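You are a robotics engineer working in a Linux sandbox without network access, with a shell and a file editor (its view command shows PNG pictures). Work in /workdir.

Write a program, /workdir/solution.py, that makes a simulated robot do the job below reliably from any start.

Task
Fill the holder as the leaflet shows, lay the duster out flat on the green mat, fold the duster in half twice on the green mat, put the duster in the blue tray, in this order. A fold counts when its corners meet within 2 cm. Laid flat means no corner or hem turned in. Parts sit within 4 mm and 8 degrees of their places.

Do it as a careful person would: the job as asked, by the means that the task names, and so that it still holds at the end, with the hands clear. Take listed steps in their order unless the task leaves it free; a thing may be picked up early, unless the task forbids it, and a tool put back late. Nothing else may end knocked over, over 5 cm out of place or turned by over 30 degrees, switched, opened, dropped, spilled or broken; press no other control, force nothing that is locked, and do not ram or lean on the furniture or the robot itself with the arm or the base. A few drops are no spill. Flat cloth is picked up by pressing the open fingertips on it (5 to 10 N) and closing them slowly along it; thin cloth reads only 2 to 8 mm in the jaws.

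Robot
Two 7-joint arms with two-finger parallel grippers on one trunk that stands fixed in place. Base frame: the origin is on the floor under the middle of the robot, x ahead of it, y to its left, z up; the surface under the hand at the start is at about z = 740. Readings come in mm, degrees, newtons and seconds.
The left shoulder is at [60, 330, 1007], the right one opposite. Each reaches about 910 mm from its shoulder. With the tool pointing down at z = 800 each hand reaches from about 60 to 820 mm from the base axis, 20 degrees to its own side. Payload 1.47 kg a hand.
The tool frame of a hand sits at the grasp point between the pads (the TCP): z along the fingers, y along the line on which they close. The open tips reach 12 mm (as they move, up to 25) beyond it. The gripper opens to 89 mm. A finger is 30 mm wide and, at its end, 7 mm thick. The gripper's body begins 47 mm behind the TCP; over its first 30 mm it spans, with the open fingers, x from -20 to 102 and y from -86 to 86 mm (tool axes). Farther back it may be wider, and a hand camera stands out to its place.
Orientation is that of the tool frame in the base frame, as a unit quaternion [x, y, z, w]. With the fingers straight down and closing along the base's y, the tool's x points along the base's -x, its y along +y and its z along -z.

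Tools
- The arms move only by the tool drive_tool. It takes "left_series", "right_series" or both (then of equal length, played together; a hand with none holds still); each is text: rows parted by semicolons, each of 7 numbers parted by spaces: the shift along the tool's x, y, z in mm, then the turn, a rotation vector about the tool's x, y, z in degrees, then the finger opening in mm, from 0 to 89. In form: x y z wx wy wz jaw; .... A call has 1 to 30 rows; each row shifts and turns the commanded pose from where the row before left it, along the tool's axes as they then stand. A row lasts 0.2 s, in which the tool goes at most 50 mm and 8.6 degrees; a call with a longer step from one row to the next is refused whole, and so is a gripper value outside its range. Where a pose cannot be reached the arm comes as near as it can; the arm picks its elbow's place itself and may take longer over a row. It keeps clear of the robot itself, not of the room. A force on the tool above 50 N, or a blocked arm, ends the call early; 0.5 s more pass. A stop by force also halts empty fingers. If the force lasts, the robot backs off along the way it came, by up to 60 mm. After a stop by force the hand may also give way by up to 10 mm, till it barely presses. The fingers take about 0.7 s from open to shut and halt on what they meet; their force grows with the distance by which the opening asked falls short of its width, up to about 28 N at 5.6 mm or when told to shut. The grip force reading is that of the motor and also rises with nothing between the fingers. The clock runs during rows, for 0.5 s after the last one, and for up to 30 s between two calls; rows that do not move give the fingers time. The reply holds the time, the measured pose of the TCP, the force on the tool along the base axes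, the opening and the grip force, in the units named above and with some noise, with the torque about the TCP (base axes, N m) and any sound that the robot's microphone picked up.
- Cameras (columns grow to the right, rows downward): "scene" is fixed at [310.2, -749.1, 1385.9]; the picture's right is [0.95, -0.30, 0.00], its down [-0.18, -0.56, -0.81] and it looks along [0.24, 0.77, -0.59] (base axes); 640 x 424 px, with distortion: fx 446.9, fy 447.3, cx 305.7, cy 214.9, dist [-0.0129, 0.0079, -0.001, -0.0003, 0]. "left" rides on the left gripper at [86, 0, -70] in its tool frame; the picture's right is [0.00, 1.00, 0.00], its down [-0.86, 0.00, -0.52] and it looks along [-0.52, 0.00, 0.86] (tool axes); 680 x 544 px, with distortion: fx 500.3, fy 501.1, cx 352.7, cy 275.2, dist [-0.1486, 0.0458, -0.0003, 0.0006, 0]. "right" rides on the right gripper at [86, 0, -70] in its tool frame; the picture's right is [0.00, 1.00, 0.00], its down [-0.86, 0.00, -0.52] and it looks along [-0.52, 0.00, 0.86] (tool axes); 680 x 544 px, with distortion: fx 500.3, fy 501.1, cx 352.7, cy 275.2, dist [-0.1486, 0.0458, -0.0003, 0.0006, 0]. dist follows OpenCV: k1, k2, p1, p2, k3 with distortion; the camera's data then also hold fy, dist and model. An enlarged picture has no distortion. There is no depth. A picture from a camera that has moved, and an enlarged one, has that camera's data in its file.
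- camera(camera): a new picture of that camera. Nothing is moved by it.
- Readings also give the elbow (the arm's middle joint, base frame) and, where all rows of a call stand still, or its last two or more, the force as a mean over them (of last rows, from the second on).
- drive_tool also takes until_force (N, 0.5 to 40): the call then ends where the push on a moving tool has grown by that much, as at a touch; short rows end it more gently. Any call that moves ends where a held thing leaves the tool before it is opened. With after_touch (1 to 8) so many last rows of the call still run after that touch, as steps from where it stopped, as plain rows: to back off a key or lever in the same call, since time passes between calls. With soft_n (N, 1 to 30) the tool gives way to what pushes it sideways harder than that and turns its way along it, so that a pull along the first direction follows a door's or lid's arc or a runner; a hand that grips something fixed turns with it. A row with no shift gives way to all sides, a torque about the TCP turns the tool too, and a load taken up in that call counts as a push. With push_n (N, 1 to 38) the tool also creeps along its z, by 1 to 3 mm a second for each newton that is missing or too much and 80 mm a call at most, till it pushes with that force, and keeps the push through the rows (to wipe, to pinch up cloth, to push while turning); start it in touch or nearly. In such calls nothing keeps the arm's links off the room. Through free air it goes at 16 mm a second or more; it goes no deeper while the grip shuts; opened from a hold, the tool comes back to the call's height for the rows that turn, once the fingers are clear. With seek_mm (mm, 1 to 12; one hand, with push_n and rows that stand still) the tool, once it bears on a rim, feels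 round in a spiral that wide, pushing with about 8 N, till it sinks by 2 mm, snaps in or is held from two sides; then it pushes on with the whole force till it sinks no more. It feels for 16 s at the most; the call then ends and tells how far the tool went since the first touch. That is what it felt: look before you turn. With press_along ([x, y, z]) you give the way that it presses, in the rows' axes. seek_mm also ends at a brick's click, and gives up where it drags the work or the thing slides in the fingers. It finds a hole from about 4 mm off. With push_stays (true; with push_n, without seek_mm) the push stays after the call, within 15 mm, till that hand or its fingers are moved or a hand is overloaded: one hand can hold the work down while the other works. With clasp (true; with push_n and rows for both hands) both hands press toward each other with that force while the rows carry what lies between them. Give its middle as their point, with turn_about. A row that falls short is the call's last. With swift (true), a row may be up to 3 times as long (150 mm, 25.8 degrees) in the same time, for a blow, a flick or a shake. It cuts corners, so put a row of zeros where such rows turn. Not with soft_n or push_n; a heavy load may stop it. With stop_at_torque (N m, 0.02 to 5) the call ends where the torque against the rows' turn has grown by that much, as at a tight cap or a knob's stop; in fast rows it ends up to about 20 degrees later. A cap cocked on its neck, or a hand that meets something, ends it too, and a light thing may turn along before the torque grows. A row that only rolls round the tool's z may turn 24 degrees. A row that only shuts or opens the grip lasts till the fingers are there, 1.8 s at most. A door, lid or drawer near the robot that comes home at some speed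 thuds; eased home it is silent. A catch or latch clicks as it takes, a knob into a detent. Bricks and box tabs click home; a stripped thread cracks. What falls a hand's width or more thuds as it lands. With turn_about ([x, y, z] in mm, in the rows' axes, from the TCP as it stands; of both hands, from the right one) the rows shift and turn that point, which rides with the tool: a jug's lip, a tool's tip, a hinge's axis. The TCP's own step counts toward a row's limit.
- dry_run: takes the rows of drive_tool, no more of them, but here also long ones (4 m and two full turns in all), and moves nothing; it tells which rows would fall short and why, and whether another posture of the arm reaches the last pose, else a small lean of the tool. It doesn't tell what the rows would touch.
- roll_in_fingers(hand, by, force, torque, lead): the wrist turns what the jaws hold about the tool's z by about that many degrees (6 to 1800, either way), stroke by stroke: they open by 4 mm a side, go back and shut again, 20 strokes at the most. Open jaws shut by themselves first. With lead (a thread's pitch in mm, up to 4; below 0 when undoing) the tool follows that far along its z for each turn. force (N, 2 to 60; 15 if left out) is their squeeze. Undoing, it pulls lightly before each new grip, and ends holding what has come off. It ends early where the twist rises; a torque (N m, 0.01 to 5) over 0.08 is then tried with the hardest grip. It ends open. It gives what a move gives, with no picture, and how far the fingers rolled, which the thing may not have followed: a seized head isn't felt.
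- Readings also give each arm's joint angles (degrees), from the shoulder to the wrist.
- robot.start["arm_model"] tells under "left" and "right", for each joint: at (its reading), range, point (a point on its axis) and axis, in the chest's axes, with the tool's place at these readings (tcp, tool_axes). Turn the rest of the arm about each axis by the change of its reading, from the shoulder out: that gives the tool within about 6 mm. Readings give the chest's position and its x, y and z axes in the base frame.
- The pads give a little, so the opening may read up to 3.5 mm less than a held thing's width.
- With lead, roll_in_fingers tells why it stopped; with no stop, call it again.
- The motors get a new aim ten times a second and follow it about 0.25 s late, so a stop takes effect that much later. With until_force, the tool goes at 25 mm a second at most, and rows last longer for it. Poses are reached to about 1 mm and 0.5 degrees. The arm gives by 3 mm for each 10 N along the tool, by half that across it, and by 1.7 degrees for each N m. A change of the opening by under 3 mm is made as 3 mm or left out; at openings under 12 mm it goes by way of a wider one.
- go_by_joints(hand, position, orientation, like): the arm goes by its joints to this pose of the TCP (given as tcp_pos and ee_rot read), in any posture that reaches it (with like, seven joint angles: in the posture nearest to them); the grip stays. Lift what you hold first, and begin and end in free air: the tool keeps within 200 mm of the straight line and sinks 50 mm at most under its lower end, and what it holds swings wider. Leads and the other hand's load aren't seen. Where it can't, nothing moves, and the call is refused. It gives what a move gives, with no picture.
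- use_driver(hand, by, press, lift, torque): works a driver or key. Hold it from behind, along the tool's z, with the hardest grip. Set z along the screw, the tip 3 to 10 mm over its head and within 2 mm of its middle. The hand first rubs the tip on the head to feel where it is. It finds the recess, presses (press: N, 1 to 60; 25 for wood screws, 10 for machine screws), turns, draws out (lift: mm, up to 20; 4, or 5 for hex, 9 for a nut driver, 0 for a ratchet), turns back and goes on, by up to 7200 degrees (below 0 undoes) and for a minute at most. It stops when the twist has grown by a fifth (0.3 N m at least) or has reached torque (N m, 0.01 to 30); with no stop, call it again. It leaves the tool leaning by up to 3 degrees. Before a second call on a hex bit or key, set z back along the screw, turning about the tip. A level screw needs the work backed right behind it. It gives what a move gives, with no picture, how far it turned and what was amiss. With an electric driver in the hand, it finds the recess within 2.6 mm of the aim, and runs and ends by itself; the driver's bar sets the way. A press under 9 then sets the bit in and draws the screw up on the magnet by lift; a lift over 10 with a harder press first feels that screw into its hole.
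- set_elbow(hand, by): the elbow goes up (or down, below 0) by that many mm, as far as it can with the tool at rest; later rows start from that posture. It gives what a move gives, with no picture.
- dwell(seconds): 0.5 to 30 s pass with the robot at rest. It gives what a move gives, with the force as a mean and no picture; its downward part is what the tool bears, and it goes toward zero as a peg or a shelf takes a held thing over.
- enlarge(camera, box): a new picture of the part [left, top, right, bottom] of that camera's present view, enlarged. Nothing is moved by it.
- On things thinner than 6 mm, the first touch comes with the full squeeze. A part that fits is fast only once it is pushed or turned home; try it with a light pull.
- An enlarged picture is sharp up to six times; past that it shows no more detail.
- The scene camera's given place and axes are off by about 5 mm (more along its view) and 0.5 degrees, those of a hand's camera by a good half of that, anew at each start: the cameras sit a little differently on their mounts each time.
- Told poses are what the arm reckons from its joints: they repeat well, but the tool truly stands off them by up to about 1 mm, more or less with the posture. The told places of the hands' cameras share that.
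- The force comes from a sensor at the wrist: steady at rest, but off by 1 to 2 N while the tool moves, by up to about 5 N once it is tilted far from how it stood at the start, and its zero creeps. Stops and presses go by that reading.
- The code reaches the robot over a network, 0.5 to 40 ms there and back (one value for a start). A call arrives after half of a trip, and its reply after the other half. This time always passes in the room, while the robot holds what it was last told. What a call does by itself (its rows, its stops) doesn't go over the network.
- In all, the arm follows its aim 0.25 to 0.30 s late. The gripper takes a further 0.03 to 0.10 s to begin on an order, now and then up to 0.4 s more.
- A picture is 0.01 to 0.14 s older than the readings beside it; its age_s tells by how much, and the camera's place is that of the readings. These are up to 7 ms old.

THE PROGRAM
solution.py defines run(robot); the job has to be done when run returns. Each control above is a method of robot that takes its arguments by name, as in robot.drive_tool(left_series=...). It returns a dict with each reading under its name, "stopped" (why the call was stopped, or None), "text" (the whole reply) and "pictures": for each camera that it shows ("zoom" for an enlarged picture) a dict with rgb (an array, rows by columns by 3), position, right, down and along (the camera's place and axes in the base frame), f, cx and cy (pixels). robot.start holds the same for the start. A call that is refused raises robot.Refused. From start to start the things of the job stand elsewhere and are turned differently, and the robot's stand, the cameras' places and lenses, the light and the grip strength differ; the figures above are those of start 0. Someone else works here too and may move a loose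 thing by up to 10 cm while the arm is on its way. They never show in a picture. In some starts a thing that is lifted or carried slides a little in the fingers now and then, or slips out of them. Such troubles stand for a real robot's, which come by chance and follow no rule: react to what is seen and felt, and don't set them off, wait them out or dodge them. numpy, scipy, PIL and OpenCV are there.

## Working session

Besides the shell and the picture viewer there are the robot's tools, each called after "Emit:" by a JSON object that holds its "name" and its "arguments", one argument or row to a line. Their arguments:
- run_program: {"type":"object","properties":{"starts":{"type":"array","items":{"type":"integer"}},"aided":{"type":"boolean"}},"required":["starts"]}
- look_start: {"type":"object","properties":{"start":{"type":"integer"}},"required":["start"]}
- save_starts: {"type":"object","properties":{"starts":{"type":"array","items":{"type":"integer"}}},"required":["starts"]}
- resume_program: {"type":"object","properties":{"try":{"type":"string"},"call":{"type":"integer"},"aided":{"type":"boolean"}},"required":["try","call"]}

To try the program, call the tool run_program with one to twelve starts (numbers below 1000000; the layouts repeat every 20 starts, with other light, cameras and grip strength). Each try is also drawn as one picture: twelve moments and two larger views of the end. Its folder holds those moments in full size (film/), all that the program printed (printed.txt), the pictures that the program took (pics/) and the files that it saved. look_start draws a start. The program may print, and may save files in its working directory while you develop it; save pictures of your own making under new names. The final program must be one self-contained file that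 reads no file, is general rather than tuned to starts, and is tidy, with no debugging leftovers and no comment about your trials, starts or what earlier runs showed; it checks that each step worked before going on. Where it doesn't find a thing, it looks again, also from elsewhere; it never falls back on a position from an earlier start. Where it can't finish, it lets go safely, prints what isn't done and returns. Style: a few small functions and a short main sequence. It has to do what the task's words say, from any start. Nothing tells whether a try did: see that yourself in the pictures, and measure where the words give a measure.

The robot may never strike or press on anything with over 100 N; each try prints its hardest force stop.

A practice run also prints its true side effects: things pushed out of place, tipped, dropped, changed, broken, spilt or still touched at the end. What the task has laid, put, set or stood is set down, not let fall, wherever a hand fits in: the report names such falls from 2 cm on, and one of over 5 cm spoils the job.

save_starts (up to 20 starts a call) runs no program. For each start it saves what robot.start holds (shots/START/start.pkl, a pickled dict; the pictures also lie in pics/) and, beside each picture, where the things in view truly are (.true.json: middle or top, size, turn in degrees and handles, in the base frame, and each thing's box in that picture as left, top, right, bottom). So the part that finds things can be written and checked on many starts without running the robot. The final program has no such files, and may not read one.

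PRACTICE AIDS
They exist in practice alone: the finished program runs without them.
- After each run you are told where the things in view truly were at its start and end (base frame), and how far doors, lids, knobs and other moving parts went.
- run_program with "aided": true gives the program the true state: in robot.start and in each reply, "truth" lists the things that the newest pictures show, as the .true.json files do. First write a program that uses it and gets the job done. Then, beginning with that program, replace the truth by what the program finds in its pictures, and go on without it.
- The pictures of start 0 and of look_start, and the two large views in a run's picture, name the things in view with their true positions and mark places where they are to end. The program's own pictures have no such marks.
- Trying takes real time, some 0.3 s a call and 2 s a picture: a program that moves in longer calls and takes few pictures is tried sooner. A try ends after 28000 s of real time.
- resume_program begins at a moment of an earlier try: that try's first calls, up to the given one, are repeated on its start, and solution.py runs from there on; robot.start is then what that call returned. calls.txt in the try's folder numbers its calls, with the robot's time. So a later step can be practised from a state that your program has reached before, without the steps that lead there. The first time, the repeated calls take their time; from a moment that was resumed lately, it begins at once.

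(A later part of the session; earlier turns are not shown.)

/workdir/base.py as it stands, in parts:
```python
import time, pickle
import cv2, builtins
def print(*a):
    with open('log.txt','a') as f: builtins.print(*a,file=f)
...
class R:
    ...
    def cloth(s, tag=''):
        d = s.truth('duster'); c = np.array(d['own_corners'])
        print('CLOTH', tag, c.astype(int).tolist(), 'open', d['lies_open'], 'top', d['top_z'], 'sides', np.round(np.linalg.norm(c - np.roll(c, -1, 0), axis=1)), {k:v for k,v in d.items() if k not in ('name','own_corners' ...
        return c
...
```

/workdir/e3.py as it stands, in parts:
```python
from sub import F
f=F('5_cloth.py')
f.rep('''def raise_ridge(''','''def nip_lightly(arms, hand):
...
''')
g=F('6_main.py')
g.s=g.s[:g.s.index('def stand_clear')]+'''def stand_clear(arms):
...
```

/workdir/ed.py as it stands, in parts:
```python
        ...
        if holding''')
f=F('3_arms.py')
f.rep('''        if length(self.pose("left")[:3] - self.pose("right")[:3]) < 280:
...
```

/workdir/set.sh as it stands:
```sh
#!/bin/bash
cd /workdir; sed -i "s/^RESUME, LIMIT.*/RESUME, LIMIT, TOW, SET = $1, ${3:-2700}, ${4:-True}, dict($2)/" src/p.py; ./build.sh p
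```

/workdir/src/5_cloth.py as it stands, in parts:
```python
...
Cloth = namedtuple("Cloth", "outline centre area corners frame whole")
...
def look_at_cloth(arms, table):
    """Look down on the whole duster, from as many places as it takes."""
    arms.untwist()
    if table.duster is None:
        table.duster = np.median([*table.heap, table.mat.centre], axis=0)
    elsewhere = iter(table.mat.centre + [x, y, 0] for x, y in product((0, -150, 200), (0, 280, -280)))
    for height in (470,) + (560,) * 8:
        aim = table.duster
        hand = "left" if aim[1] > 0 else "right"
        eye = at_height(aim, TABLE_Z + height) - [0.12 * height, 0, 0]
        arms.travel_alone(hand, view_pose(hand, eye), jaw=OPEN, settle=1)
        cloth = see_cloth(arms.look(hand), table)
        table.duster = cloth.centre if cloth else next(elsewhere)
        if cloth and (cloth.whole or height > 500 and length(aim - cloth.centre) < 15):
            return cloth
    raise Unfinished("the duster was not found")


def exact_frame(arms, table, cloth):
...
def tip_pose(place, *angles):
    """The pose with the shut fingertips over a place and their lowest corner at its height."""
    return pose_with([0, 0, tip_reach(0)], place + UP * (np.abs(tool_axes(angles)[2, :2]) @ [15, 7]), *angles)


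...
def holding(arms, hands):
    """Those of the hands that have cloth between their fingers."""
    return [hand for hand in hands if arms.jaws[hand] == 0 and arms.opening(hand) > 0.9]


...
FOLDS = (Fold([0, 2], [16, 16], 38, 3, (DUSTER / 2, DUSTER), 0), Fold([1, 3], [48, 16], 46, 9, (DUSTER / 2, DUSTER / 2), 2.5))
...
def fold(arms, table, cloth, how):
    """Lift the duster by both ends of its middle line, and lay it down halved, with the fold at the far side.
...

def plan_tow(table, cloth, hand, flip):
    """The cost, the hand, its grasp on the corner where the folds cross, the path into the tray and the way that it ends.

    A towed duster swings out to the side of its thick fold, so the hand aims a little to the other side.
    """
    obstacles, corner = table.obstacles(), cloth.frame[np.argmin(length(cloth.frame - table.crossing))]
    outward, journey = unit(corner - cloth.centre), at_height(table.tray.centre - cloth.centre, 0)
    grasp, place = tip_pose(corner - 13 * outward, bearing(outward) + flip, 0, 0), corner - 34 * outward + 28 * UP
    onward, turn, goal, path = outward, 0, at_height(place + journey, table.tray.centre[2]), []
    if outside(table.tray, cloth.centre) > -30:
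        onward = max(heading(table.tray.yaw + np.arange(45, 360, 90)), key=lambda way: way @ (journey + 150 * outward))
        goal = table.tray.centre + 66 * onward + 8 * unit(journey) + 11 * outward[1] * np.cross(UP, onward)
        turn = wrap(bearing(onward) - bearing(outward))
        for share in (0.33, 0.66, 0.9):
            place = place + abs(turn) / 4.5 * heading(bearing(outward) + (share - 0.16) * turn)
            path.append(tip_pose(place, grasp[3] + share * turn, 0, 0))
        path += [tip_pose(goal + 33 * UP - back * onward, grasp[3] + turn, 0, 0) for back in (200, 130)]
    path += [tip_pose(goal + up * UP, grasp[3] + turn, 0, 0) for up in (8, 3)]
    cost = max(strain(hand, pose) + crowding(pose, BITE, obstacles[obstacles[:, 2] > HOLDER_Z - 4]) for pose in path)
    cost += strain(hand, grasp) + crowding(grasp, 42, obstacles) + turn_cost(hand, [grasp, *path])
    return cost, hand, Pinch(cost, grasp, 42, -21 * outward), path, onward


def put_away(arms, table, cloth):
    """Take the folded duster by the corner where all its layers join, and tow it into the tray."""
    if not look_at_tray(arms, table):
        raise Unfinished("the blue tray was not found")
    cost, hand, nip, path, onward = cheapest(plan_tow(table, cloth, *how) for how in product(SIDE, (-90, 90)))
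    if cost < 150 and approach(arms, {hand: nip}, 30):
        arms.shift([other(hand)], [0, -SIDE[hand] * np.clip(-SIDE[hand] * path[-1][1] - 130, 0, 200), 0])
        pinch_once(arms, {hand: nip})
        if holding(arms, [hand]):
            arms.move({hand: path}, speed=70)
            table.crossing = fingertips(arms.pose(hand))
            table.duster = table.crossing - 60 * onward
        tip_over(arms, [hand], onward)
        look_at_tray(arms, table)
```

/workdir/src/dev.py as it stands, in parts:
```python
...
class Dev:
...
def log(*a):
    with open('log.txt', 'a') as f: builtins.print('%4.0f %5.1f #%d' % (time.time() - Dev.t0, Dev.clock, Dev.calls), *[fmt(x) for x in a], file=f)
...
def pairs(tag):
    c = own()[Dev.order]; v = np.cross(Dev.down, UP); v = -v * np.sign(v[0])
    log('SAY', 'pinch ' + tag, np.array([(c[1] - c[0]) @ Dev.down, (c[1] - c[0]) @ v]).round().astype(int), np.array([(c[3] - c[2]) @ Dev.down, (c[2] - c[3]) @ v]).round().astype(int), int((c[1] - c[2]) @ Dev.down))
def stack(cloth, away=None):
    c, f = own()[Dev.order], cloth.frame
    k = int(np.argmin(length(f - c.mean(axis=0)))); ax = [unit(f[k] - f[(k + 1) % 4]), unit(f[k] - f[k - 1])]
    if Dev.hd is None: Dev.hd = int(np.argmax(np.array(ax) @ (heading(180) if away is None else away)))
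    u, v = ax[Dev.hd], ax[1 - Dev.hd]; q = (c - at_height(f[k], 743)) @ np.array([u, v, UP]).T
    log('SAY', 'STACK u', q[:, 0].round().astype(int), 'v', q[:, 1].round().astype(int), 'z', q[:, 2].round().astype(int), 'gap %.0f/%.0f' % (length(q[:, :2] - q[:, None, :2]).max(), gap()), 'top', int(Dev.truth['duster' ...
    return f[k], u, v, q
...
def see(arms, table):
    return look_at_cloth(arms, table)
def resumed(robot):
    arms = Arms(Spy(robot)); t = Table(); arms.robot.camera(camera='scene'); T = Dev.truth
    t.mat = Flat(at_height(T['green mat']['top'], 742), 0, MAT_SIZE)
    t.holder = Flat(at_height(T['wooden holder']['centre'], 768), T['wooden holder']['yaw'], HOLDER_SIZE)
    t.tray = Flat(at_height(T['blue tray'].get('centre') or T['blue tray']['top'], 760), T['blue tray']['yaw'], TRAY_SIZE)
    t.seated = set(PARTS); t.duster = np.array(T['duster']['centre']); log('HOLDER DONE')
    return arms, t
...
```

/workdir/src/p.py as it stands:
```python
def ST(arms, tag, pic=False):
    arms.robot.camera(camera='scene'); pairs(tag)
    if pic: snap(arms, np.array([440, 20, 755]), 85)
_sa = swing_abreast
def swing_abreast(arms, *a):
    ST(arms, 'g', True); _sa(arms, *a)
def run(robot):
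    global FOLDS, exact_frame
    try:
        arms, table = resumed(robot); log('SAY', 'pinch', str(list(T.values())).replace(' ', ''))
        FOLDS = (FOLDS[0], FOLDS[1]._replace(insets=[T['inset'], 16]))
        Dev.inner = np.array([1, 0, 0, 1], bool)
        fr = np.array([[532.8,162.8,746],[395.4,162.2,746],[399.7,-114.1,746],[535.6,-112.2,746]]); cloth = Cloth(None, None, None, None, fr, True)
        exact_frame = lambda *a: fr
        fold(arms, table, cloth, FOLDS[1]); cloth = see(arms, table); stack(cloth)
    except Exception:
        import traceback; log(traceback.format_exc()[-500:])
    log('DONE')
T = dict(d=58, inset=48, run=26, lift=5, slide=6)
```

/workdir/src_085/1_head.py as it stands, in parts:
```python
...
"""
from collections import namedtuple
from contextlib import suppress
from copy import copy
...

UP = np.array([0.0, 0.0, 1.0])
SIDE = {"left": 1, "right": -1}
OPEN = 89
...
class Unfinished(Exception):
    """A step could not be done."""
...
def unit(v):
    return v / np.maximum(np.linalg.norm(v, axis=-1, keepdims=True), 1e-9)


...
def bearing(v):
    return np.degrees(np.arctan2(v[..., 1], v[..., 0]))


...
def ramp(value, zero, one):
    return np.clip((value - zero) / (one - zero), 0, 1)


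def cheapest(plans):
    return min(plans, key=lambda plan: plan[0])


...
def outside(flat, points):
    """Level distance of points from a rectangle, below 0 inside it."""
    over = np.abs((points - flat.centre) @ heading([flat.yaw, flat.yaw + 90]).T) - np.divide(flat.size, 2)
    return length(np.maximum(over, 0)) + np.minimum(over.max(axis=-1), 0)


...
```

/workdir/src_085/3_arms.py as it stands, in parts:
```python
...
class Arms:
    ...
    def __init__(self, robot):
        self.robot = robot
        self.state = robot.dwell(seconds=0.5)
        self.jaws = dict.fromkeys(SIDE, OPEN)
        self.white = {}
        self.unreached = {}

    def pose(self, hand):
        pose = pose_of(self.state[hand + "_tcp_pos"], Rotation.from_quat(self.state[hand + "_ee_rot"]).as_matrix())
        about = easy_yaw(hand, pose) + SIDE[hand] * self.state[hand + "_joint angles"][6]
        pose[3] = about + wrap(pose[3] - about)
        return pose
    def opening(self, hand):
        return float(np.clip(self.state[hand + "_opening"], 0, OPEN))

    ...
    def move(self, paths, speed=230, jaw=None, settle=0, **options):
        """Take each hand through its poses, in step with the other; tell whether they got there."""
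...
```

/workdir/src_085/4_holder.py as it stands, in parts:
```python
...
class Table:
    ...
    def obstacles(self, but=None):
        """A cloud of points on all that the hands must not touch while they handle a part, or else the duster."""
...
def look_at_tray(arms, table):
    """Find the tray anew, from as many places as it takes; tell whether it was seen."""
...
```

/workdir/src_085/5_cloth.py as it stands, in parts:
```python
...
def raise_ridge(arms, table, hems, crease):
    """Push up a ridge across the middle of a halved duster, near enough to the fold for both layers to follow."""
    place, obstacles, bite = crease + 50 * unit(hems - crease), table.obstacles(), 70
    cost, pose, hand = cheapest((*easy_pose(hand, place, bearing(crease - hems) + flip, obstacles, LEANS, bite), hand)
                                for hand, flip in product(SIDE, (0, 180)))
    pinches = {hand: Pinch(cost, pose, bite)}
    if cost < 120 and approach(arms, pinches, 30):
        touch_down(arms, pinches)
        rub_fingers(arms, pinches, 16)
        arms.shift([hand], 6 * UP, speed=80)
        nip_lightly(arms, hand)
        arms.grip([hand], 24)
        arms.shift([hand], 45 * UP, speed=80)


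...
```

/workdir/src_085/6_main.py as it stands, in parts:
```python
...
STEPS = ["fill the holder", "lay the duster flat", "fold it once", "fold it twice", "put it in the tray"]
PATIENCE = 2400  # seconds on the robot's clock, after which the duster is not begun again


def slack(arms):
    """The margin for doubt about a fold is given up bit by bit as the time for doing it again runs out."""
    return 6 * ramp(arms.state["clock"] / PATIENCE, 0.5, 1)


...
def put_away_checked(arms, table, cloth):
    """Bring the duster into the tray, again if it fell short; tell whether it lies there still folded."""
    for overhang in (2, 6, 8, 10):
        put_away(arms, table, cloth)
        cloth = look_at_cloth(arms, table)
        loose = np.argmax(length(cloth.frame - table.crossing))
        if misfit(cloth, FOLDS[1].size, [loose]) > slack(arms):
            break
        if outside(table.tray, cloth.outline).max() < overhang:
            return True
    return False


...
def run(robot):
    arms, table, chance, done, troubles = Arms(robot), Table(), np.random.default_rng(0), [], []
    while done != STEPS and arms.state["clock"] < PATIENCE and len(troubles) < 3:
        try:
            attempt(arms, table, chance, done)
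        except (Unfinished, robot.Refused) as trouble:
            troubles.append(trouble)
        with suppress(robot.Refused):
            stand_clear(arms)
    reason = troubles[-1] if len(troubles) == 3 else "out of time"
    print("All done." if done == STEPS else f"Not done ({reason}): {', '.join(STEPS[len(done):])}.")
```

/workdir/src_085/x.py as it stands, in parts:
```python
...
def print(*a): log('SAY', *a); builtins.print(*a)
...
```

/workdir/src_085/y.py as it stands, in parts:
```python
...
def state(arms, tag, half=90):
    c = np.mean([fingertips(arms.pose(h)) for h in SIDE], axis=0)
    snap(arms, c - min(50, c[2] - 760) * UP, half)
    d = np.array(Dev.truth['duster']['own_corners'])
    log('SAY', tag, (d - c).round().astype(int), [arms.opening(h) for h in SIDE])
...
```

```bash
cd /workdir && cat > wq.py <<'E'
import glob,re,sys,ast
import numpy as np
rows=[]
for d in sorted(glob.glob('runs/085_*')):
    ev=[]
    for l in open(d+'/log.txt'):
        p=l.split()
        if len(p)<4: continue
        if p[3]=='ACT': ev.append(('A',float(p[1]),p[5] if p[4]=='no' else p[4]))
        if p[3]=='SEEN': ev.append(('S',float(p[1]),float(p[6]),ast.literal_eval(p[8])))
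    s=''
    for e in ev:
        if e[0]=='A': s+=' '+{'spread':'S','spread*':'S*','drag_out':'D','fold_first':'F1','fold_second':'F2','put_away':'T'}.get(e[2],e[2].replace('wipe','w'))
        else: s+=':%d'%(100*e[2])+('/%d'%max(e[3]) if e[2]>0.83 else '')
    print(d[-3:],int(ev[-1][1]),s)
E
python3 wq.py
```

```text
200 953 :23 D:30 S:90/21 w5:90/16 w7:90/17 w0:86/33 w1:92/18 w3:87/15 w6:88/15 S:41 S:65 S:99/17 w3:94/8 S:97/3 F1:51 F2:28:28 S:60 S:98/9 w3:96/10 w0:96/6 F1:50 F2:26 T:26
201 2586 :25 D:37 S:90/24 S:86/26 w0:86/22 S:95/22 w3:89/22 S:96/24 S:99/10 w1:98/8 F1:50 F2:26 T:26 T:25:25 D:27 S:54 S:94/26 w2:96/31 w0:59 S:95/28 S:95/28 w0:91/31 w1:92/31 S:95/26 w0:89/11 S:95/15 w2:97/8 F1:50 F2:27:27 S:28 S:57 S:57 S:38 S:75 S:98/12 w3:98/9 w2:98/9 S:96/13 w3:96/12 S:94/11 w2:88/19 w3:88/16 S D:34 S:71 S:93/15 w1:92/17 w0:94/11 S:93/17 S:86/26 w5:95/18 w2:99/12 S:97/9 S:98/8 F1:51 F2:27:27 S:32 D:42 S:69 S:86/39 S:96/18 w1:96/9 w0:98/6 F1:51 F2:28
202 2055 :21 D:34 S:61 S:95/6 F1:50 F2:21:21 D:21 D:24 S:74 S:97/13 w3:98/14 w2:98/14 S:96/12 w2:88/22 w3:86/30 w5:88/25 w7:91/22 w6:92/16 w1:92/16 S:97/6 F1:50 F2:28:28 S:28 D:27 S:31 D:28 D:37 S:95/25 w3:95/24 w1:91/20 S:96/16 w2:91/18 w0:86/19 w5:85/19 w3:92/6 F1:48 F2:26:26 S:62 S:78 S:74 S:82 S:95/26 w1:83 S:92/10 w2:85/27 w5:87/21 w3:91/12 w7:94/8 F1:49 F2:25 T:27
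203 1918 :22 D:36 S:69 S:98/11 w3:98/11 S:99/6 F1:50 F2:27:27 S:26 D:41 S:60 S:91/20 S:96/11 w2:96/10 w0:96/8 w1:94/9 w3:92/11 w5:95/7 F1:49 F2:26 T:26 T:26 T:26 T:26:26 S:57 S:54 S:94/23 w1:88/21 w3:89/27 w0:90/28 S:95/17 w0:86/24 w5:88/10 w2:89/11 S:94/9 w0:94/6 F1:49 F2:27:27 S:31 S:33 D:37 S:33 D:37 S:89/15 w4:89/10 w1:91/8 F1:47 F2:26 T:25 T:26
204 1875 :21 D:42 S:63 S:78 S:93/13 w2:95/13 w0:97/13 S:94/14 w0:90/9 w5:91/8 w2:88/12 w7:88/11 w4:88/11 w6:88/11 w1:88/10 S:90/19 w0:89/9 w5:90/9 w4:90/6 S:93/10 w2:94/5 F1:48 F2:28:28 S:36 S:78 S:76 S:78 S:79 S:73 S:79 S:76 S:92/24 w2:85/24 w5:92/9 F1:47 F2:26:26 S:27 S:56 S:90/10 w0:86/16 w3:86/16 w1:88/12 w4:90/10 w5:90/12 w6:92/10 w2:93/7 S:95/9 w3:92/7 S:95/7 F1:49 F2:26 T:26
206 2134 :22 D:32 S:59 S:70 S:94/12 w0:96/6 F1:49 F2:26 T:27:27 S:22 S:42 S:54 S:72 S:92/14 w1:86/20 w5:87/21 w3:88/20 w0:90/19 S:92/14 w0:90/9 w1:91/7 S:80 S:95/11 w0:89/14 w2:91/10 S:94/12 w1:95/10 S:94/17 w2:94/13 S:96/10 F1:48:49 S:48 S*:50 S*:25 D:38 S:34 S:32 S:60 S:88/37 w0:91/22 w2:87/23 w3:89/23 w1:89/23 w4:89/23 S:85/41 w2:84/43 w3:91/16 w1:91/15 S:95/16 w2:88/14 w3:90/13 S:92/9 F1:49 F2:26 T:25
207 542 :22 D:39 S:89/18 w1:87/23 w0:93/16 w3:93/13 S:92/49 w0:92/49 S:98/20 w3:98/6 F1:50 F2:26 T:26
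208 1811 :23 D:44 S:96/47 w3:99/11 S:98/13 w0:99/5 F1:50 F2:30:28 D:44 S:42 S*:36 D:53 S:73 S:89/28 w1:80 S:84/35 w2:85/29 w0:85/29 w3:85/29 w5:82 S:94/24 S:85/56 D:34 S:66 S:80 S:86/26 w0:83 S:95/20 w2:95/11 F1:49 F2:26 T:27:26 S:28 S:51 S:54 S*:43 S*:33 S:77 S:90/31 w0:94/11 w2:87/17 w3:91/12 S:99/8 F1:51 F2:26 T:26
210 2558 :25 D:47 S:57 S:91/9 S:95/6 F1:49 F2:30:30 S:32 D:33 S:38 S:38 D:33 S:50 S:66 S:75 S:90/11 w0:87/19 w5:89/17 w3:95/18 S:86/28 w5:86/27 w7:89/20 w2:88/21 w3:89/18 S:93/18 S:96/11 F1:49 F2:30:28 S:26 S:28 S:27 S:45 S:95/7 S:95/9 w1:93/5 F1:49 F2:27:28 S:27 S:28 S:28 S:27 S:30 S:86/27 w5:86/27 w7:92/32 w3:83 S:94/9 S:93/12 S:93/12 S:94/15 w0:88/18 w5:90/13 w2:92/11 S:95/15 w1:95/12 S:95/12 w2:88/14 w3:94/12 S:94/14 S:96/15 w0:89/12 w1:91/10 F1:48 F2:32
212 3132 :24 D:40 S:79 S:85/25 w2:83 S:92/15 S:96/12 S:96/12 S:97/16 S:95/22 w0:91/23 w2:90/24 w5:91/24 S:95/13 S:95/10 w0:95/11 w2:89/24 S:95/12 S:95/17 w2:90/15 w0:88/11 S:94/15 S:96/15 w2:88/15 w0:89/14 w5:88/15 S:94/15 S:96/11 w2:89/16 w0:92/10 w5:93/8 S:95/12 S:95/13 w0:88/16 w2:89/15 w5:90/13 w4:90/13 S:94/14 S:95/11 w0:95/10 w2:91/14 S:95/15 S:94/12 w0:88/15 w5:90/15 w2:90/12 w7:91/12 S:87/37 w0:87/35 w1:93/14 S:94/12 w0:90/17 w5:92/14 w2:92/12 S:87/36 w0:85/40 w1:94/10 S:93/12 w0:93/11 S:95/14 S:94/14 w0:95/9 F1:50 F2:27:27 S:31 S:49 S:95/17 w2:88/16 w3:89/13 w0:92/6 S:94/10 w3:91/12 w0:89/15 w5:90/14 w7:82 S:95/13 w0:96/13 S:94/11 w3:90/14 w1:87/21 w0:88/15 w2:90/14 S:86/38 w0:85/38 w1:85/45 w5:84/42 w7:84/42 S:80 S:97/12 w2:90/16 w0:92/12 S:95/23 w1:94/22 S:95/21 w0:95/11 w2:90/10 S:97/10 F1:50 F2:28
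215 2065 :21 D:33 S:88/24 w5:88/23 w7:90/17 w2:89/17 w3:88/20 w0:83 S:86/30 w5:86/29 w7:87/19 w2:82 S:94/12 w1:95/6 F1:50 F2:27:27 S:27 S:26 S:61 S:61 S:60 S:62 S:84/40 S:96/11 w0:97/8 F1:50 F2:27:27 S:24 S:26 D:32 S:86/27 w0:88/17 w1:93/17 w3:91/14 S:95/10 w1:95/7 F1:50 F2:26 T:26
219 2796 :23 D:37 S:54 S:90/60 w2:78 D:31 D:28 S:65 S:91/10 w0:91/8 F1:49 F2:26:26 D:27 D:40 S:45 S:42 S:92/10 S:91/16 w2:95/18 w3:95/18 w7:94/19 w0:91/20 w5:91/21 S:80 S:90/30 w2:87/27 w5:87/27 w7:83 S:86/37 w2:86/37 w3:81 S:79 S:92/22 w2:93/27 w3:93/26 w7:93/27 S:88/24 S:38 S:89/31 w2:89/29 w3:89/31 S:94/10 w0:88/20 w5:89/22 w2:90/19 S:82 S:93/12 w6:91/10 w3:93/9 S:42 S:45 S*:37 S:34 S:34 S:31 S:24 S:28 S:36 S:33 D:28 D:28 S:22 S:23 D:25 S:35 S:36 D:31 D:24 D:32 D:26 D:24 D:30 D:27 S:25 D:22 S:28 D
```

```bash
cd /workdir && sed -n 1,42p src/p_slide.py | grep -nE "T\[|T =|def " ; python3 f3.py 085 | cut -c1-150 | head -60; grep -n "def ramp" -A3 src/1_head.py; grep -n "def tool_axes" -A6 src/1_head.py; grep -n "def pose_with" -A6 src/1_head.py; grep -n "class Table" -A16 src/2_vision.py
```

```text
1:def ST(arms, tag, pic=False):
4:def raise_ridge(arms, table, hems, crease):
5:    place, obstacles, bite = crease + T['d'] * unit(hems - crease), table.obstacles(), T['bite']
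8:    pinches = {hand: Pinch(cost, pose, bite, press=T['press'])}
11:        rub_fingers(arms, pinches, T['to']); ST(arms, 'rub')
14:        if T['up']:
15:            arms.move({hand: [shifted(arms.pose(hand), T['up'] * UP), shifted(arms.pose(hand), T['up'] * UP * T['back'])]}, speed=60)
18:def take_ridge(arms, pinches):
22:    arms.shift(pinches, T['lift'] * UP)
23:    slide_fingers(arms, {crease: 1 * heading(0) + (6 - T['lift']) * UP}, 14)
25:    slide_fingers(arms, {hems: T['slide'] * heading(180) + (6 - T['lift']) * UP}, T['pre'])
26:    (nip_lightly(arms, hems) if T['pre'] > 8 else log('SAY', 'pinch w', arms.opening(hems))); ST(arms, 'hems')
28:def run(robot):
34:        cost, grasps, turn, tip = plan_fold(table, ends + np.outer([-20 - T['slide'], 16], unit(line)), 0.2, how, np.array([515, 0, 755]))
36:        h = list(pinches)[0]; pinches[h] = pinches[h]._replace(bite=T['hb']); log('SAY', 'pinch lean', grasps[h][4])
42:T = dict(slide=0, hb=46, pre=14, d=58, bite=76, press=6.5, to=16, up=0, back=1, lift=6)
200 p50 #290 r j7:5.9 j0:8.5 j7:10.4 j0:4.0 h [4.0, 4.0, 4.0] c [8.5, 3.2, 3.2] tip31 GAP 38 [[2,15,0 17,1,0 25,11,1 39,25,3]]
200 p66 #402 l j7:11.5 j0:3.6 j0:4.0 j7:6.5 h [6.5, 6.5, 6.8] c [4.0, 3.6, 3.6] tip31 GAP 8 [[10,-5,0 3,-5,2 2,-9,3 5,-3,8]]
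201 p53 #268 r j7:6.5 j0:4.3 j7:5.9 h [5.9, 5.6, 5.9] c [4.3, 4.0, 4.0] tip32 GAP 16 [[7,4,1 2,4,2 3,7,7 5,20,27]]
201 p97 #555 r j7:4.7 j0:4.3 j7:6.8 h [6.5, 5.9, 5.9] c [4.3, 4.0, 4.3] tip32 GAP 29 [[8,-2,-5 28,-23,0 22,-13,0 28,-15,11]]
201 p150 #982 r j7:5.9 j0:3.7 j7:6.5 h [5.9, 5.9, 5.9] c [3.7, 3.7, 3.7] tip32 GAP 34 [[24,9,0 -1,28,8 22,12,13 25,6,15]]
201 p172 #1143 r j7:8.1 j0:8.1 j0:8.4 j7:4.7 h [4.7, 4.7, 4.7] c [8.4, 3.7, 4.0] tip32 GAP 52 [[18,16,0 0,17,0 33,9,19 50,2,22]]
202 p37 #152 l j7:6.5 j0:4.1 j7:5.6 h [5.6, 6.8, 6.8] c [4.1, 4.1, 4.4] tip32 GAP 67 [[23,-34,0 25,11,4 40,31,9 9,-11,13]]
202 p69 #395 l j7:6.5 j0:4.1 j7:6.8 h [6.0, 6.0, 6.5] c [4.1, 4.1, 4.1] tip32 GAP 37 [[26,2,0 23,-20,0 7,-20,0 5,-29,4]]
202 p100 #632 l j7:8.0 j0:8.0 j0:4.1 j7:7.1 h [7.1, 6.8, 6.5] c [4.1, 4.1, 4.1] tip32 GAP 48 [[33,-1,0 5,-41,2 27,-4,7 32,-25,22]]
202 p129 #856 r j7:7.1 j0:5.3 h [5.3, 4.1, 4.1] c [15.1, 13.3, 13.3, 13.3, 7.7, 7.1] tip0 GAP 13 [[1,-5,0 13,-11,8 0,-9,10 1,-4,10]]
203 p39 #172 r j7:6.0 j0:4.8 j7:5.3 h [4.8, 4.8, 4.8] c [4.8, 4.8, 4.8] tip32 GAP 19 [[-2,12,4 15,3,5 12,2,6 -1,9,7]]
203 p64 #363 r j7:6.7 j0:3.6 j7:5.5 h [5.5, 5.3, 6.0] c [3.6, 3.6, 3.6] tip32 GAP 9 [[0,1,0 2,-3,1 -2,4,1 7,5,21]]
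203 p103 #649 r j7:6.0 j0:4.8 j7:4.1 h [4.1, 4.1, 4.1] c [4.8, 4.3, 4.3] tip32 GAP 70 [[38,-7,0 21,2,6 1,42,6 51,-7,8]]
203 p129 #828 r j7:6.5 j0:4.3 j7:5.3 h [5.3, 5.3, 5.5] c [4.1, 4.1, 4.1] tip32 GAP 25 [[2,8,0 -4,9,2 19,5,5 -4,15,9]]
204 p57 #360 r j7:5.9 j0:4.0 j7:6.9 h [6.9, 6.3, 6.9] c [4.0, 4.0, 4.0] tip32 GAP 47 [[5,28,-1 36,-5,0 52,21,12 34,21,12]]
204 p89 #613 r j7:5.9 j0:5.0 j7:6.3 h [5.9, 5.9, 6.9] c [5.0, 3.3, 3.6] tip32 GAP 30 [[2,11,0 21,-1,1 27,-2,3 31,2,22]]
204 p117 #840 r j7:7.3 j0:5.9 j7:7.3 h [6.9, 6.9, 6.9] c [5.9, 4.3, 4.3] tip32 GAP 18 [[16,-2,3 -1,4,4 0,8,5 5,2,7]]
206 p39 #223 l j7:11.2 j0:9.5 j0:4.4 j7:6.8 h [6.5, 6.5, 6.5] c [4.4, 4.4, 4.4] tip32 GAP 15 [[7,-12,0 14,-3,1 2,-13,11 7,-9,11]]
206 p123 #941 l j7:7.1 j0:4.1 j7:6.8 h [6.5, 6.0, 7.1] c [4.1, 3.6, 4.1] tip32 GAP 11 [[3,-16,1 6,-11,2 13,-11,2 8,-8,16]]
207 p43 #216 l j7:10.4 j0:8.5 j0:3.6 j7:6.0 h [6.0, 6.0, 6.8] c [3.6, 3.6, 3.6] tip32 GAP 9 [[13,-3,0 7,-2,1 6,-4,3 15,-1,3]]
208 p39 #187 r j7:4.8 j0:4.1 j7:10.7 j0:10.0 h [10.0, 2.2, 2.2] c [4.1, 4.1, 3.7] tip32 GAP 100 [[10,21,0 41,-23,5 20,-7,6 85,-46,14]]
208 p84 #555 l j7:6.7 j0:4.4 j7:5.9 h [5.9, 5.5, 5.5] c [4.4, 4.4, 4.4] tip32 GAP 16 [[3,-16,13 18,-11,13 5,-17,28 19,-17,35]]
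208 p116 #805 l j7:6.7 j0:4.1 j7:5.2 h [5.2, 5.2, 5.5] c [4.1, 4.1, 4.1] tip32 GAP 8 [[10,-15,4 5,-13,8 6,-13,11 3,-10,13]]
210 p41 #176 r j7:5.2 j0:4.0 j7:6.5 h [5.5, 5.2, 6.0] c [4.0, 3.5, 4.0] tip32 GAP 46 [[1,25,0 39,-2,0 27,14,3 40,10,15]]
210 p84 #522 r j7:6.5 j0:8.8 j7:4.8 h [4.8, 4.8, 5.5] c [8.8, 4.8, 4.0] tip32 GAP 37 [[34,-1,0 1,17,3 32,14,13 30,12,21]]
210 p109 #700 r j7:6.0 j0:6.5 j7:5.2 h [5.2, 5.2, 4.8] c [6.5, 4.5, 4.5] tip32 GAP 32 [[32,0,0 2,12,3 29,6,7 30,4,14]]
210 p158 #1118 r j7:6.5 j0:5.2 j7:11.2 j0:11.2 h [11.2, 8.8, 9.2] c [5.2, 4.8, 4.8] tip32 GAP 99 [[-3,80,1 38,26,4 3,88,11 60,7,14]]
212 p121 #925 l j7:6.0 j0:4.7 j7:6.8 h [5.7, 5.2, 6.5] c [4.4, 4.4, 3.9] tip32 GAP 41 [[4,-30,0 24,-10,2 42,-13,8 28,-6,14]]
212 p178 #1423 l j7:10.4 j0:9.1 j0:5.7 j7:9.6 j0:6.5 h [6.0, 3.6, 3.1] c [5.7, 5.2, 4.7] tip31 GAP 39 [[34,-16,0 19,-5,4 44,-11,4 7,-25,9]]
215 p101 #606 l j7:6.4 j0:3.6 j7:5.6 h [5.6, 5.6, 5.6] c [3.6, 3.6, 3.6] tip32 GAP 22 [[12,-9,0 28,0,3 11,-14,3 24,-8,18]]
215 p128 #813 l j7:6.0 j0:3.6 j7:6.0 h [6.0, 6.0, 6.0] c [3.6, 3.6, 3.6] tip32 GAP 30 [[15,-17,0 30,-5,1 10,-28,11 27,-23,14]]
215 p152 #998 l j7:6.4 j0:4.0 j7:5.6 h [5.2, 5.2, 5.2] c [4.0, 3.6, 3.6] tip32 GAP 20 [[27,-1,0 10,-10,4 11,-14,5 19,-8,18]]
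219 p50 #258 l j7:5.6 j0:4.0 j7:5.9 h [5.6, 5.6, 6.5] c [4.0, 4.0, 4.0] tip32 GAP 26 [[26,-4,0 4,-9,1 2,-15,3 15,-2,12]]
77:def ramp(value, zero, one):
78-    return np.clip((value - zero) / (one - zero), 0, 1)
79-
80-
109:def tool_axes(pose):
110-    """Rotation matrix whose columns are the tool's axes."""
111-    yaw, lean, roll = pose[-3:]
112-    return Rotation.from_euler("ZYX", [yaw, -lean, roll], degrees=True).as_matrix() * [-1, 1, -1]
113-
114-
115-def pose_of(place, axes):
120:def pose_with(tool_point, place, yaw, lean=0, roll=0):
121-    """The pose that brings a point given in the tool frame to a place."""
122-    return np.array([*(place - tool_axes((yaw, lean, roll)) @ tool_point), yaw, lean, roll])
123-
124-
125-def shifted(pose, shift):
126-    return np.array([*(pose[:3] + shift), *pose[3:]])
```

```bash
cd /workdir && for s in 201 203 206 208 200; do echo == $s; awk '/>> put_away/{f=1} f&&/push_n|HELD|misfit|approach/{print} /misfit/{f=0}' runs/085_start$s/log.txt | sed -E 's/ q \[[^]]*\]//; s/misfit .*->/misfit/' | cut -c1-140 | head -22; done
```

```text
== 201
1579 637.9 #301 approach {right:(9.25 [446.8,119.6,770.3,-47.3,0.0,0.0] 42 [-15.4,-14.3,-0.0] 6.50)} 30 -> True
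1594 642.1 #304   mv r [447.6,120.7,769.8,-47.0,0.2,-0.2] F [0.5,-0.3,5.4] w 41.50 push_n
1609 644.6 #305   mv r [433.0,106.9,769.7,-47.3,0.2,0.6] F [1.7,0.9,4.2] w 1.60 push_n
1633 647.9 #307 HELD (0.00)  
1651 659.1 #315 misfit -3.55
1661 666.9 #318 approach {right:(8.64 [468.9,116.3,770.3,-54.7,0.0,0.0] 42 [-17.1,-12.1,-0.0] 6.50)} 30 -> True
1676 671.2 #321   mv r [469.4,117.2,769.3,-54.5,-0.1,-0.3] F [-0.3,0.2,6.5] w 42.50 push_n
1691 673.7 #322   mv r [453.8,105.6,769.8,-54.8,-0.2,0.3] F [1.7,1.2,5.3] w 1.60 push_n
1773 685.0 #325 HELD (0.30)  
1801 698.1 #337 misfit -7.35
1853 730.1 #360 approach {left:(32.88 [437.1,-152.0,770.3,185.7,0.0,0.0] 36 [0.7,-6.8,0.0] 6.50)} 45 -> True
1869 734.1 #362   mv l [437.3,-152.5,775.1,-174.4,-0.2,-0.1] F [-0.2,-0.5,5.7] w 35.60 push_n
1910 741.4 #363   mv l [438.2,-160.1,774.8,-174.3,-0.3,0.1] F [0.0,0.6,6.3] w 3.70 push_n
1979 752.5 #366 HELD (2.80)  
2008 768.1 #373 approach {left:(13.83 [449.8,245.9,772.8,256.6,12.0,0.0] 36 [-13.4,3.2,-0.0] 6.50) right:(18.44 [410.5,85.8,772.8,76.6,12.0,
2024 772.3 #375   mv l [450.3,245.7,768.4,-103.3,12.1,-0.1] F [-0.7,-0.8,7.1] w 35.60 push_n
2024 772.3 #375   mv r [411.6,85.7,769.4,76.6,12.1,-0.1] F [-0.5,-1.3,6.6] w 36.30 push_n
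2040 774.7 #376   mv l [438.2,249.1,768.8,-103.2,11.8,0.5] F [0.7,0.0,4.8] w 3.10 push_n
2040 774.7 #376   mv r [398.4,90.2,769.1,76.9,12.1,-0.2] F [2.1,-0.8,6.8] w 1.60 push_n
2122 797.1 #382 HELD (3.10 1.60) 326 
2148 817.1 #391 approach {left:(22.87 [354.9,54.5,770.3,292.5,0.0,0.0] 36 [14.6,6.0,0.0] 6.50) right:(4.66 [516.6,-94.5,770.3,137.5,0.0,0.0]
2155 821.3 #393   mv l [356.1,55.3,767.3,-67.6,0.1,0.3] F [-0.5,1.9,5.8] w 36.90 push_n
== 203
2270 869.0 #396 approach {right:(9.94 [510.9,43.6,770.3,-53.3,0.0,0.0] 42 [-16.8,-12.5,-0.0] 6.50)} 30 -> True
2281 873.4 #399   mv r [512.6,44.4,770.4,-53.5,0.1,-0.1] F [-0.7,-1.2,6.9] w 42.00 push_n
2293 876.0 #400   mv r [496.5,32.7,771.1,-53.5,-0.0,0.5] F [1.1,0.8,5.7] w 0.00 push_n
2296 877.0 #401 HELD (0.00)  
2313 889.1 #409 misfit -5.60
2321 897.2 #412 approach {right:(10.05 [511.7,46.2,770.3,-52.2,0.0,0.0] 42 [-16.6,-12.9,-0.0] 6.50)} 30 -> True
2329 901.7 #415   mv r [512.3,46.1,770.0,-52.1,0.2,-0.1] F [-0.2,-0.7,6.5] w 42.70 push_n
2339 904.3 #416   mv r [497.4,35.1,770.8,-52.3,0.3,0.5] F [1.2,0.4,5.1] w 0.00 push_n
2342 905.4 #417 HELD (0.00)  
2354 917.2 #425 misfit -4.89
2361 925.4 #428 approach {right:(10.12 [512.5,48.0,770.3,-51.5,0.0,0.0] 42 [-16.4,-13.1,-0.0] 6.50)} 30 -> True
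2371 929.8 #431   mv r [513.8,48.5,770.0,-51.4,0.1,0.2] F [-0.3,-0.8,7.1] w 42.50 push_n
2383 932.4 #432   mv r [498.4,36.6,770.5,-51.2,0.1,0.3] F [1.5,0.6,5.4] w 0.00 push_n
2386 933.5 #433 HELD (0.00)  
2404 946.9 #441 misfit -4.79
2412 954.8 #444 approach {right:(10.21 [514.8,50.7,770.3,-50.7,0.0,0.0] 42 [-16.2,-13.3,-0.0] 6.50)} 30 -> True
2421 959.2 #447   mv r [515.6,51.3,769.8,-50.4,0.2,-0.2] F [-1.1,-1.3,6.6] w 42.70 push_n
2432 961.8 #448   mv r [500.6,39.0,770.7,-50.4,0.0,0.5] F [1.2,1.5,5.3] w 0.50 push_n
2436 962.8 #449 HELD (0.50)  
2450 974.5 #457 misfit -4.73
4620 1865.4 #861 approach {right:(10.70 [501.6,49.3,770.3,-45.4,0.0,0.0] 42 [-15.0,-14.7,-0.0] 6.50)} 30 -> True
4632 1869.9 #864   mv r [502.3,49.8,769.8,-45.5,0.1,-0.2] F [-0.9,-0.8,7.0] w 42.50 push_n
== 206
1181 505.9 #257 approach {right:(4.46 [484.8,-12.3,770.3,-134.0,0.0,0.0] 42 [-15.1,14.6,-0.0] 6.50)} 30 -> True
1194 510.3 #260   mv r [484.8,-11.2,768.4,-133.5,-0.2,-0.1] F [-2.2,-0.7,7.3] w 42.80 push_n
1205 512.9 #261   mv r [471.4,1.6,770.1,-133.8,-0.4,0.3] F [1.6,-0.6,5.1] w 4.10 push_n
1249 522.6 #264 HELD (3.20)  
1267 531.1 #272 misfit 16.36
5228 2109.8 #974 approach {right:(4.38 [487.1,-13.0,770.3,-133.7,0.0,0.0] 42 [-15.2,14.5,-0.0] 6.50)} 30 -> True
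5238 2114.2 #977   mv r [487.3,-11.7,768.9,-133.8,0.2,-0.3] F [-2.8,-1.5,6.9] w 42.80 push_n
5255 2116.7 #978   mv r [474.8,1.2,769.7,-133.7,-0.2,0.2] F [0.2,-1.9,7.1] w 2.70 push_n
5366 2126.5 #981 HELD (3.20)  
5381 2134.8 #989 misfit -3.20
== 208
3220 1237.0 #588 approach {right:(4.23 [445.1,-53.0,770.3,-132.1,0.0,0.0] 42 [-15.6,14.1,-0.0] 6.50)} 30 -> True
3230 1241.4 #591   mv r [445.3,-52.6,769.4,-131.9,-0.3,-0.2] F [-0.3,-0.2,5.5] w 42.20 push_n
3241 1243.9 #592   mv r [431.8,-39.7,770.3,-131.9,-0.1,0.2] F [0.9,-1.9,6.3] w 3.00 push_n
3270 1251.2 #594 HELD (3.00)  
3284 1259.7 #602 misfit 7.22
4528 1788.6 #838 approach {right:(3.94 [437.1,-51.3,770.3,-135.7,0.0,0.0] 42 [-14.7,15.0,-0.0] 6.50)} 30 -> True
4540 1793.0 #841   mv r [438.1,-50.7,769.3,-135.6,-0.3,-0.2] F [-1.2,-0.7,6.2] w 42.50 push_n
4552 1795.5 #842   mv r [424.9,-36.0,770.1,-135.8,-0.3,-0.1] F [1.1,-2.1,6.8] w 4.40 push_n
4597 1802.8 #844 HELD (4.40)  
4613 1811.2 #852 misfit -6.36
== 200
2334 928.9 #436 approach {right:(4.31 [549.1,-16.7,770.3,-129.7,0.0,0.0] 42 [-16.2,13.4,-0.0] 6.50)} 30 -> True
2344 933.4 #439   mv r [549.9,-16.6,769.4,-129.4,-0.1,-0.2] F [-0.6,0.2,6.2] w 42.50 push_n
2355 935.9 #440   mv r [536.0,-4.8,770.1,-129.4,-0.1,0.6] F [1.9,-0.9,6.0] w 4.30 push_n
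2405 945.8 #443 HELD (4.30)  
2419 953.8 #451 misfit -6.38
```

```bash
cd /workdir && awk '$3=="#322"{f=1} $3=="#360"{f=0} f' runs/085_start201/log.txt | grep -v "mv l" | sed -E 's/ q \[[^]]*\]//; s/misfit .*->/misfit/' | cut -c1-210; sed -n 18,27p src/p_slide.py; grep -n "def holder_is_full" -A22 src/4_holder.py
```

```text
1691 673.7 #322   mv r [453.8,105.6,769.8,-54.8,-0.2,0.3] F [1.7,1.2,5.3] w 1.60 push_n
1698 674.7 #323   mv r [451.8,104.3,784.4,-54.8,-0.2,-0.4] F [0.2,0.4,0.3] w 1.20
1731 679.9 #324   mv r [359.0,-38.1,809.6,-131.3,-0.2,0.4] F [1.3,0.3,0.4] w 0.30
1773 685.0 #325   mv r [421.8,-258.8,786.7,-134.4,-0.2,0.1] F [-0.1,0.3,0.0] w 0.30
1773 685.0 #325 HELD (0.30)  
1779 686.3 #326   mv r [432.7,-269.6,786.9,-134.4,-0.3,0.1] F [0.3,0.1,0.2] w 32.50
1781 687.3 #327   mv r [437.1,-273.3,794.6,-134.4,-0.3,0.1] F [0.3,0.5,0.4] w 32.50
1782 689.0 #328   mv r [436.9,-383.4,900.4,-134.3,-0.3,-0.0] F [-0.2,0.3,0.4] w 32.50
1785 691.5 #329   mv r [278.1,-207.7,1104.2,180.0,-31.1,0.4] F [0.0,0.7,0.3] w 88.70
1786 691.5 #330 see_tray (pic58) -> None
1789 693.7 #331   mv r [273.4,-89.4,1195.3,-179.9,-31.0,-0.1] F [0.1,0.5,0.3] w 88.70
1792 693.7 #332 see_tray (pic58 pic59) -> None
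1794 696.0 #333   mv r [362.2,-299.8,1194.8,-180.0,-30.7,0.1] F [0.2,0.2,0.7] w 88.70
1796 696.0 #334 see_tray (pic58 pic59 pic60) -> None
1796 696.0 #334 ACT put_away None
1798 698.1 #335   mv r [285.0,-216.8,1105.9,179.7,-31.4,-0.1] F [0.3,0.3,0.4] w 88.70
1800 698.1 #336 TRUE  [[363,-132,790],[347,-106,780],[348,-103,783],[352,-107,786]] open 0.25 top 790.00 sides [32,4,6,28]
1800 698.1 #336 SEEN p61 area 0.25 flaws [126,126,126,126,127,127,127,127] dents [5,5,7,19] edges [141,142,141,141] frame [[484,-122],[347,-88],[309,-225],[446,-257]]
1801 698.1 #337 misfit -7.35
1801 698.1 #337 >> put_away
1802 699.5 #338   mv r [278.2,-208.5,1105.5,179.7,-30.9,-0.2] F [0.5,0.6,0.3] w 88.70
1804 699.5 #339 see_tray (pic62) -> None
1806 701.5 #340   mv r [272.0,-88.6,1194.4,-179.8,-30.9,-0.2] F [0.4,0.4,0.1] w 88.70
1808 701.5 #341 see_tray (pic62 pic63) -> None
1810 703.7 #342   mv r [363.6,-299.9,1197.3,-179.5,-31.0,0.4] F [0.3,0.9,0.2] w 88.70
1812 703.7 #343 see_tray (pic62 pic63 pic64) -> None
1814 705.6 #344   mv r [429.6,-399.9,1059.6,-180.0,-15.1,0.1] F [0.0,0.0,0.6] w 88.70
1816 708.4 #345   mv r [494.8,-312.5,1056.4,179.7,-30.9,-0.1] F [0.6,0.5,0.2] w 88.70
1819 708.4 #347 fit_flat (pic65 pic66) wood ([644.5,-173.7,767.8] 275.37 (232 58)) () -> (([642.3,-172.4,767.7] 275.29 (232 58)) 0.41)
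1819 708.4 #347 fit_flat (pic65 pic66) wood ([642.5,-172.7,767.8] 275.37 (232 58)) () -> (([642.3,-172.4,767.7] 275.29 (232 58)) 0.41)
1819 708.4 #347 see_holder (pic65 pic66) -> True
1819 708.4 #347 holder_is_full -> True
1819 708.4 #347 HOLDER DONE
1821 710.5 #348   mv r [494.8,-312.5,1055.4,-179.9,-31.3,0.0] F [-0.5,0.2,0.5] w 88.70
1824 710.5 #350 fit_flat (pic67 pic68) wood ([647.3,-173.4,767.7] 275.29 (232 58)) () -> (([644.8,-172.5,767.7] 273.54 (232 58)) 0.31)
1824 710.5 #350 fit_flat (pic67 pic68) wood ([642.3,-172.4,767.7] 275.29 (232 58)) () -> (([642.1,-172.6,767.7] 275.29 (232 58)) 0.41)
1824 710.5 #350 see_holder (pic67 pic68) -> True
1825 710.5 #350 holder_is_full -> True
1831 716.5 #352   mv r [277.8,-209.8,1105.1,-180.0,-31.2,0.1] F [0.4,0.3,0.1] w 88.70
1833 716.5 #353 see_tray (pic69) -> None
1835 718.5 #354   mv r [272.8,-88.7,1196.0,-180.0,-31.1,0.1] F [0.6,0.3,0.4] w 88.70
1837 718.5 #355 see_tray (pic69 pic70) -> None
1839 720.7 #356   mv r [363.1,-300.0,1194.2,179.9,-30.9,-0.5] F [0.5,0.6,0.1] w 88.70
1840 720.7 #357 see_tray (pic69 pic70 pic71) -> None
1843 723.0 #358   mv r [301.7,-172.0,1104.7,179.7,-30.9,-0.1] F [0.7,0.5,0.4] w 88.70
1845 723.0 #359 TRUE  [[363,-132,790],[347,-106,780],[348,-103,783],[352,-107,786]] open 0.25 top 790.00 sides [32,4,6,28]
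1845 723.0 #359 SEEN p72 area 0.25 flaws [128,129,129,128,130,127,130,127] dents [4,5,6,19] edges [141,138,142,139] frame [[483,-123],[346,-92],[309,-225],[447,-258]]
1845 723.0 #359 >> spread
1846 723.0 #359 skip spread False
1846 723.0 #359 >> spread
1847 723.0 #359 skip spread False
1847 723.0 #359 >> drag_out
def take_ridge(arms, pinches):
    hems, crease = pinches
    touch_down(arms, pinches)
    arms.drive({hand: [[0] * 6 + [arms.jaws[hand]]] * 4 for hand in pinches}, push_n=4)
    arms.shift(pinches, T['lift'] * UP)
    slide_fingers(arms, {crease: 1 * heading(0) + (6 - T['lift']) * UP}, 14)
    arms.grip([crease], 0)
    slide_fingers(arms, {hems: T['slide'] * heading(180) + (6 - T['lift']) * UP}, T['pre'])
    (nip_lightly(arms, hems) if T['pre'] > 8 else log('SAY', 'pinch w', arms.opening(hems))); ST(arms, 'hems')
    arms.move(parted(poses_of(arms, SIDE, 18), -3), speed=60); arms.shift(SIDE, 25 * UP, speed=80); ST(arms, 'high', True)
360:def holder_is_full(arms, table):
361-    """Look at the holder again, from elsewhere if need be, and count a part as loose if it does not show in its hole."""
362-    unseen = table.seated
363-    for back, height, apart in ((110, 420, 140), (200, 400, 140), (20, 480, 230)):
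364-        pictures = arms.look_with_both(table.holder.centre - [back, 0, 0], height, apart)
365-        table.see_holder(pictures)
366-        unseen = {part for part in unseen
367-                  if find_part(pictures, part, grid(table.stance(part).foot, 6, 3).reshape(-1, 3), UPRIGHT)[1] < 0.25}
368-        if unseen:
369-            table.see_heap(pictures)
370-            unseen = {part for part in unseen if length(table.heap - table.hole(part)).min(initial=99) > 20}
371-        if not unseen:
372-            break
373-    table.seated -= unseen
374-    return len(table.seated) == len(PARTS)
375-
376-
377-def fill_holder(arms, table):
378-    """Stand the parts in their holes, in the leaflet's order."""
379-    misses = 0
380-    while len(table.seated) < len(PARTS) or not holder_is_full(arms, table):
381-        part = next(part for part in PARTS if part not in table.seated)
382-        if not table.stance(part) or misses % 3 == 2:
```

```bash
cd /workdir && cp src_085/5_cloth.py src/5_cloth.py && python3 - <<'E'
def rep(fn, *pairs):
    s=open('src/'+fn).read()
    for a,b in pairs:
        assert s.count(a)==1,(fn,a,s.count(a))
        s=s.replace(a,b)
    open('src/'+fn,'w').write(s)
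rep('1_head.py',('from collections import namedtuple\n','import time\nfrom collections import namedtuple\n'),
 ('UP = np.array([0.0, 0.0, 1.0])\n','PATIENCE = 8400  # seconds of real time after which the duster is not begun again\nUP = np.array([0.0, 0.0, 1.0])\n'))
rep('3_arms.py',('''        self.unreached = {}
''','''        self.unreached = {}
        self.deadline = time.time() + PATIENCE

    def time_left(self):
        return self.deadline - time.time()
'''))
rep('5_cloth.py',
 ('crease + 50 * unit(hems - crease), table.obstacles(), 70','crease + 58 * unit(hems - crease), table.obstacles(), 76'),
 ('''            return cloth
        doubled = (doubled''','''            return cloth
        if arms.time_left() < 0:
            break
        doubled = (doubled'''),
 ('def plan_tow(table, cloth, hand, flip):','def plan_tow(table, cloth, dip, hand, flip):'),
 ('''    grasp, place = tip_pose(corner - 13 * outward, bearing(outward) + flip, 0, 0), corner - 34 * outward + 28 * UP
''','''    grasp = tip_pose(corner - 13 * outward, bearing(outward) + flip, 0, dip * np.sign(flip))
    place = corner - 34 * outward + 28 * UP
'''),
 ('''def put_away(arms, table, cloth):
    """Take the folded duster by the corner where all its layers join, and tow it into the tray."""
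    if not look_at_tray(arms, table):
        raise Unfinished("the blue tray was not found")
    cost, hand, nip, path, onward = cheapest(plan_tow(table, cloth, *how)''','''def put_away(arms, table, cloth, dip):
    """Take the folded duster by the corner where all its layers join, and tow it into the tray.

    The hand is rolled by a dip, which brings the finger that scoops up the corner nearer to the mat.
    """
    cost, hand, nip, path, onward = cheapest(plan_tow(table, cloth, dip, *how)'''),
 ('''        if holding(arms, [hand]):
            arms.move({hand: path}, speed=70)''','''        if arms.opening(hand) > 1.7:
            arms.move({hand: path}, speed=70)'''))
rep('6_main.py',
 ('''PATIENCE = 2400  # seconds on the robot's clock, after which the duster is not begun again
''','''MOST_TROUBLES = 6
'''),
 ('6 * ramp(arms.state["clock"] / PATIENCE, 0.5, 1)','5 * ramp(arms.time_left(), 2500, 0)'),
 ('''    for overhang in (2, 6, 8, 10):
        put_away(arms, table, cloth)
''','''    if not look_at_tray(arms, table):
        raise Unfinished("the blue tray was not found")
    for count, dip in enumerate((0, 3, 5, 2, 4, 7)):
        put_away(arms, table, cloth, dip)
'''),
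 ('.max() < overhang:','.max() < min(2 + 3 * count, 10):'),
 ('arms.state["clock"] < PATIENCE and len(troubles) < 3','arms.time_left() > 0 and len(troubles) < MOST_TROUBLES'),
 ('len(troubles) == 3','len(troubles) == MOST_TROUBLES'))
open('src/p.py','w').write('''def ST(arms, tag, pic=False):
    arms.robot.camera(camera='scene'); pairs(tag)
_sa = swing_abreast
def swing_abreast(arms, *a):
    ST(arms, 'g', True); _sa(arms, *a)
_ap = approach
def approach(arms, pinches, above):
    if len(pinches) == 2:
        h = list(pinches)[0]; pinches[h] = pinches[h]._replace(bite=T['hb'])
    return _ap(arms, pinches, above)
def run(robot):
    global exact_frame
    try:
        arms, table = resumed(robot); log('SAY', 'pinch', str(list(T.values())).replace(' ', ''))
        Dev.inner = np.array([1, 0, 0, 1], bool)
        fr = np.array([[532.8,162.8,746],[395.4,162.2,746],[399.7,-114.1,746],[535.6,-112.2,746]]); cloth = Cloth(None, None, None, None, fr, True)
        exact_frame = lambda *a: fr
        fold(arms, table, cloth, FOLDS[1]); cloth = see(arms, table); stack(cloth)
        if T['dip']:
            put_away(arms, table, cloth, T['dip']); cloth = see(arms, table); stack(cloth); log('SAY', arms.time_left(), slack(arms), outside(table.tray, cloth.outline).max())
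    except Exception:
        import traceback; log(traceback.format_exc()[-500:])
    log('DONE')
T = dict(hb=26, dip=3)
''')
E
./t.sh ""; for d in runs/085_*; do awk '/>> put_away/{f=1;n=0} f&&/push_n/{n++} f&&n==2&&!/push_n/{match($0,/ w [0-9.]+/); printf "%s",substr($0,RSTART,RLENGTH); n=3} f&&/HELD/{printf " %s;",$5; f=0}' $d/log.txt; done
```

```text
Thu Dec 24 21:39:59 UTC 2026
 w 4.30 (4.30); w 1.60 (0.00); w 1.20 (0.30); w 2.80 (2.80); w 2.40 (2.40); w 0.00 (0.00); w 0.00 (0.00); w 0.00 (0.00); w 0.50 (0.50); w 1.90 (0.70); w 2.90 (2.90); w 5.00 (5.00); w 3.20 (3.20); w 2.70 (3.20); w 5.20 (5.20); w 2.20 (3.00); w 4.10 (4.40); w 3.60 (3.60);
```

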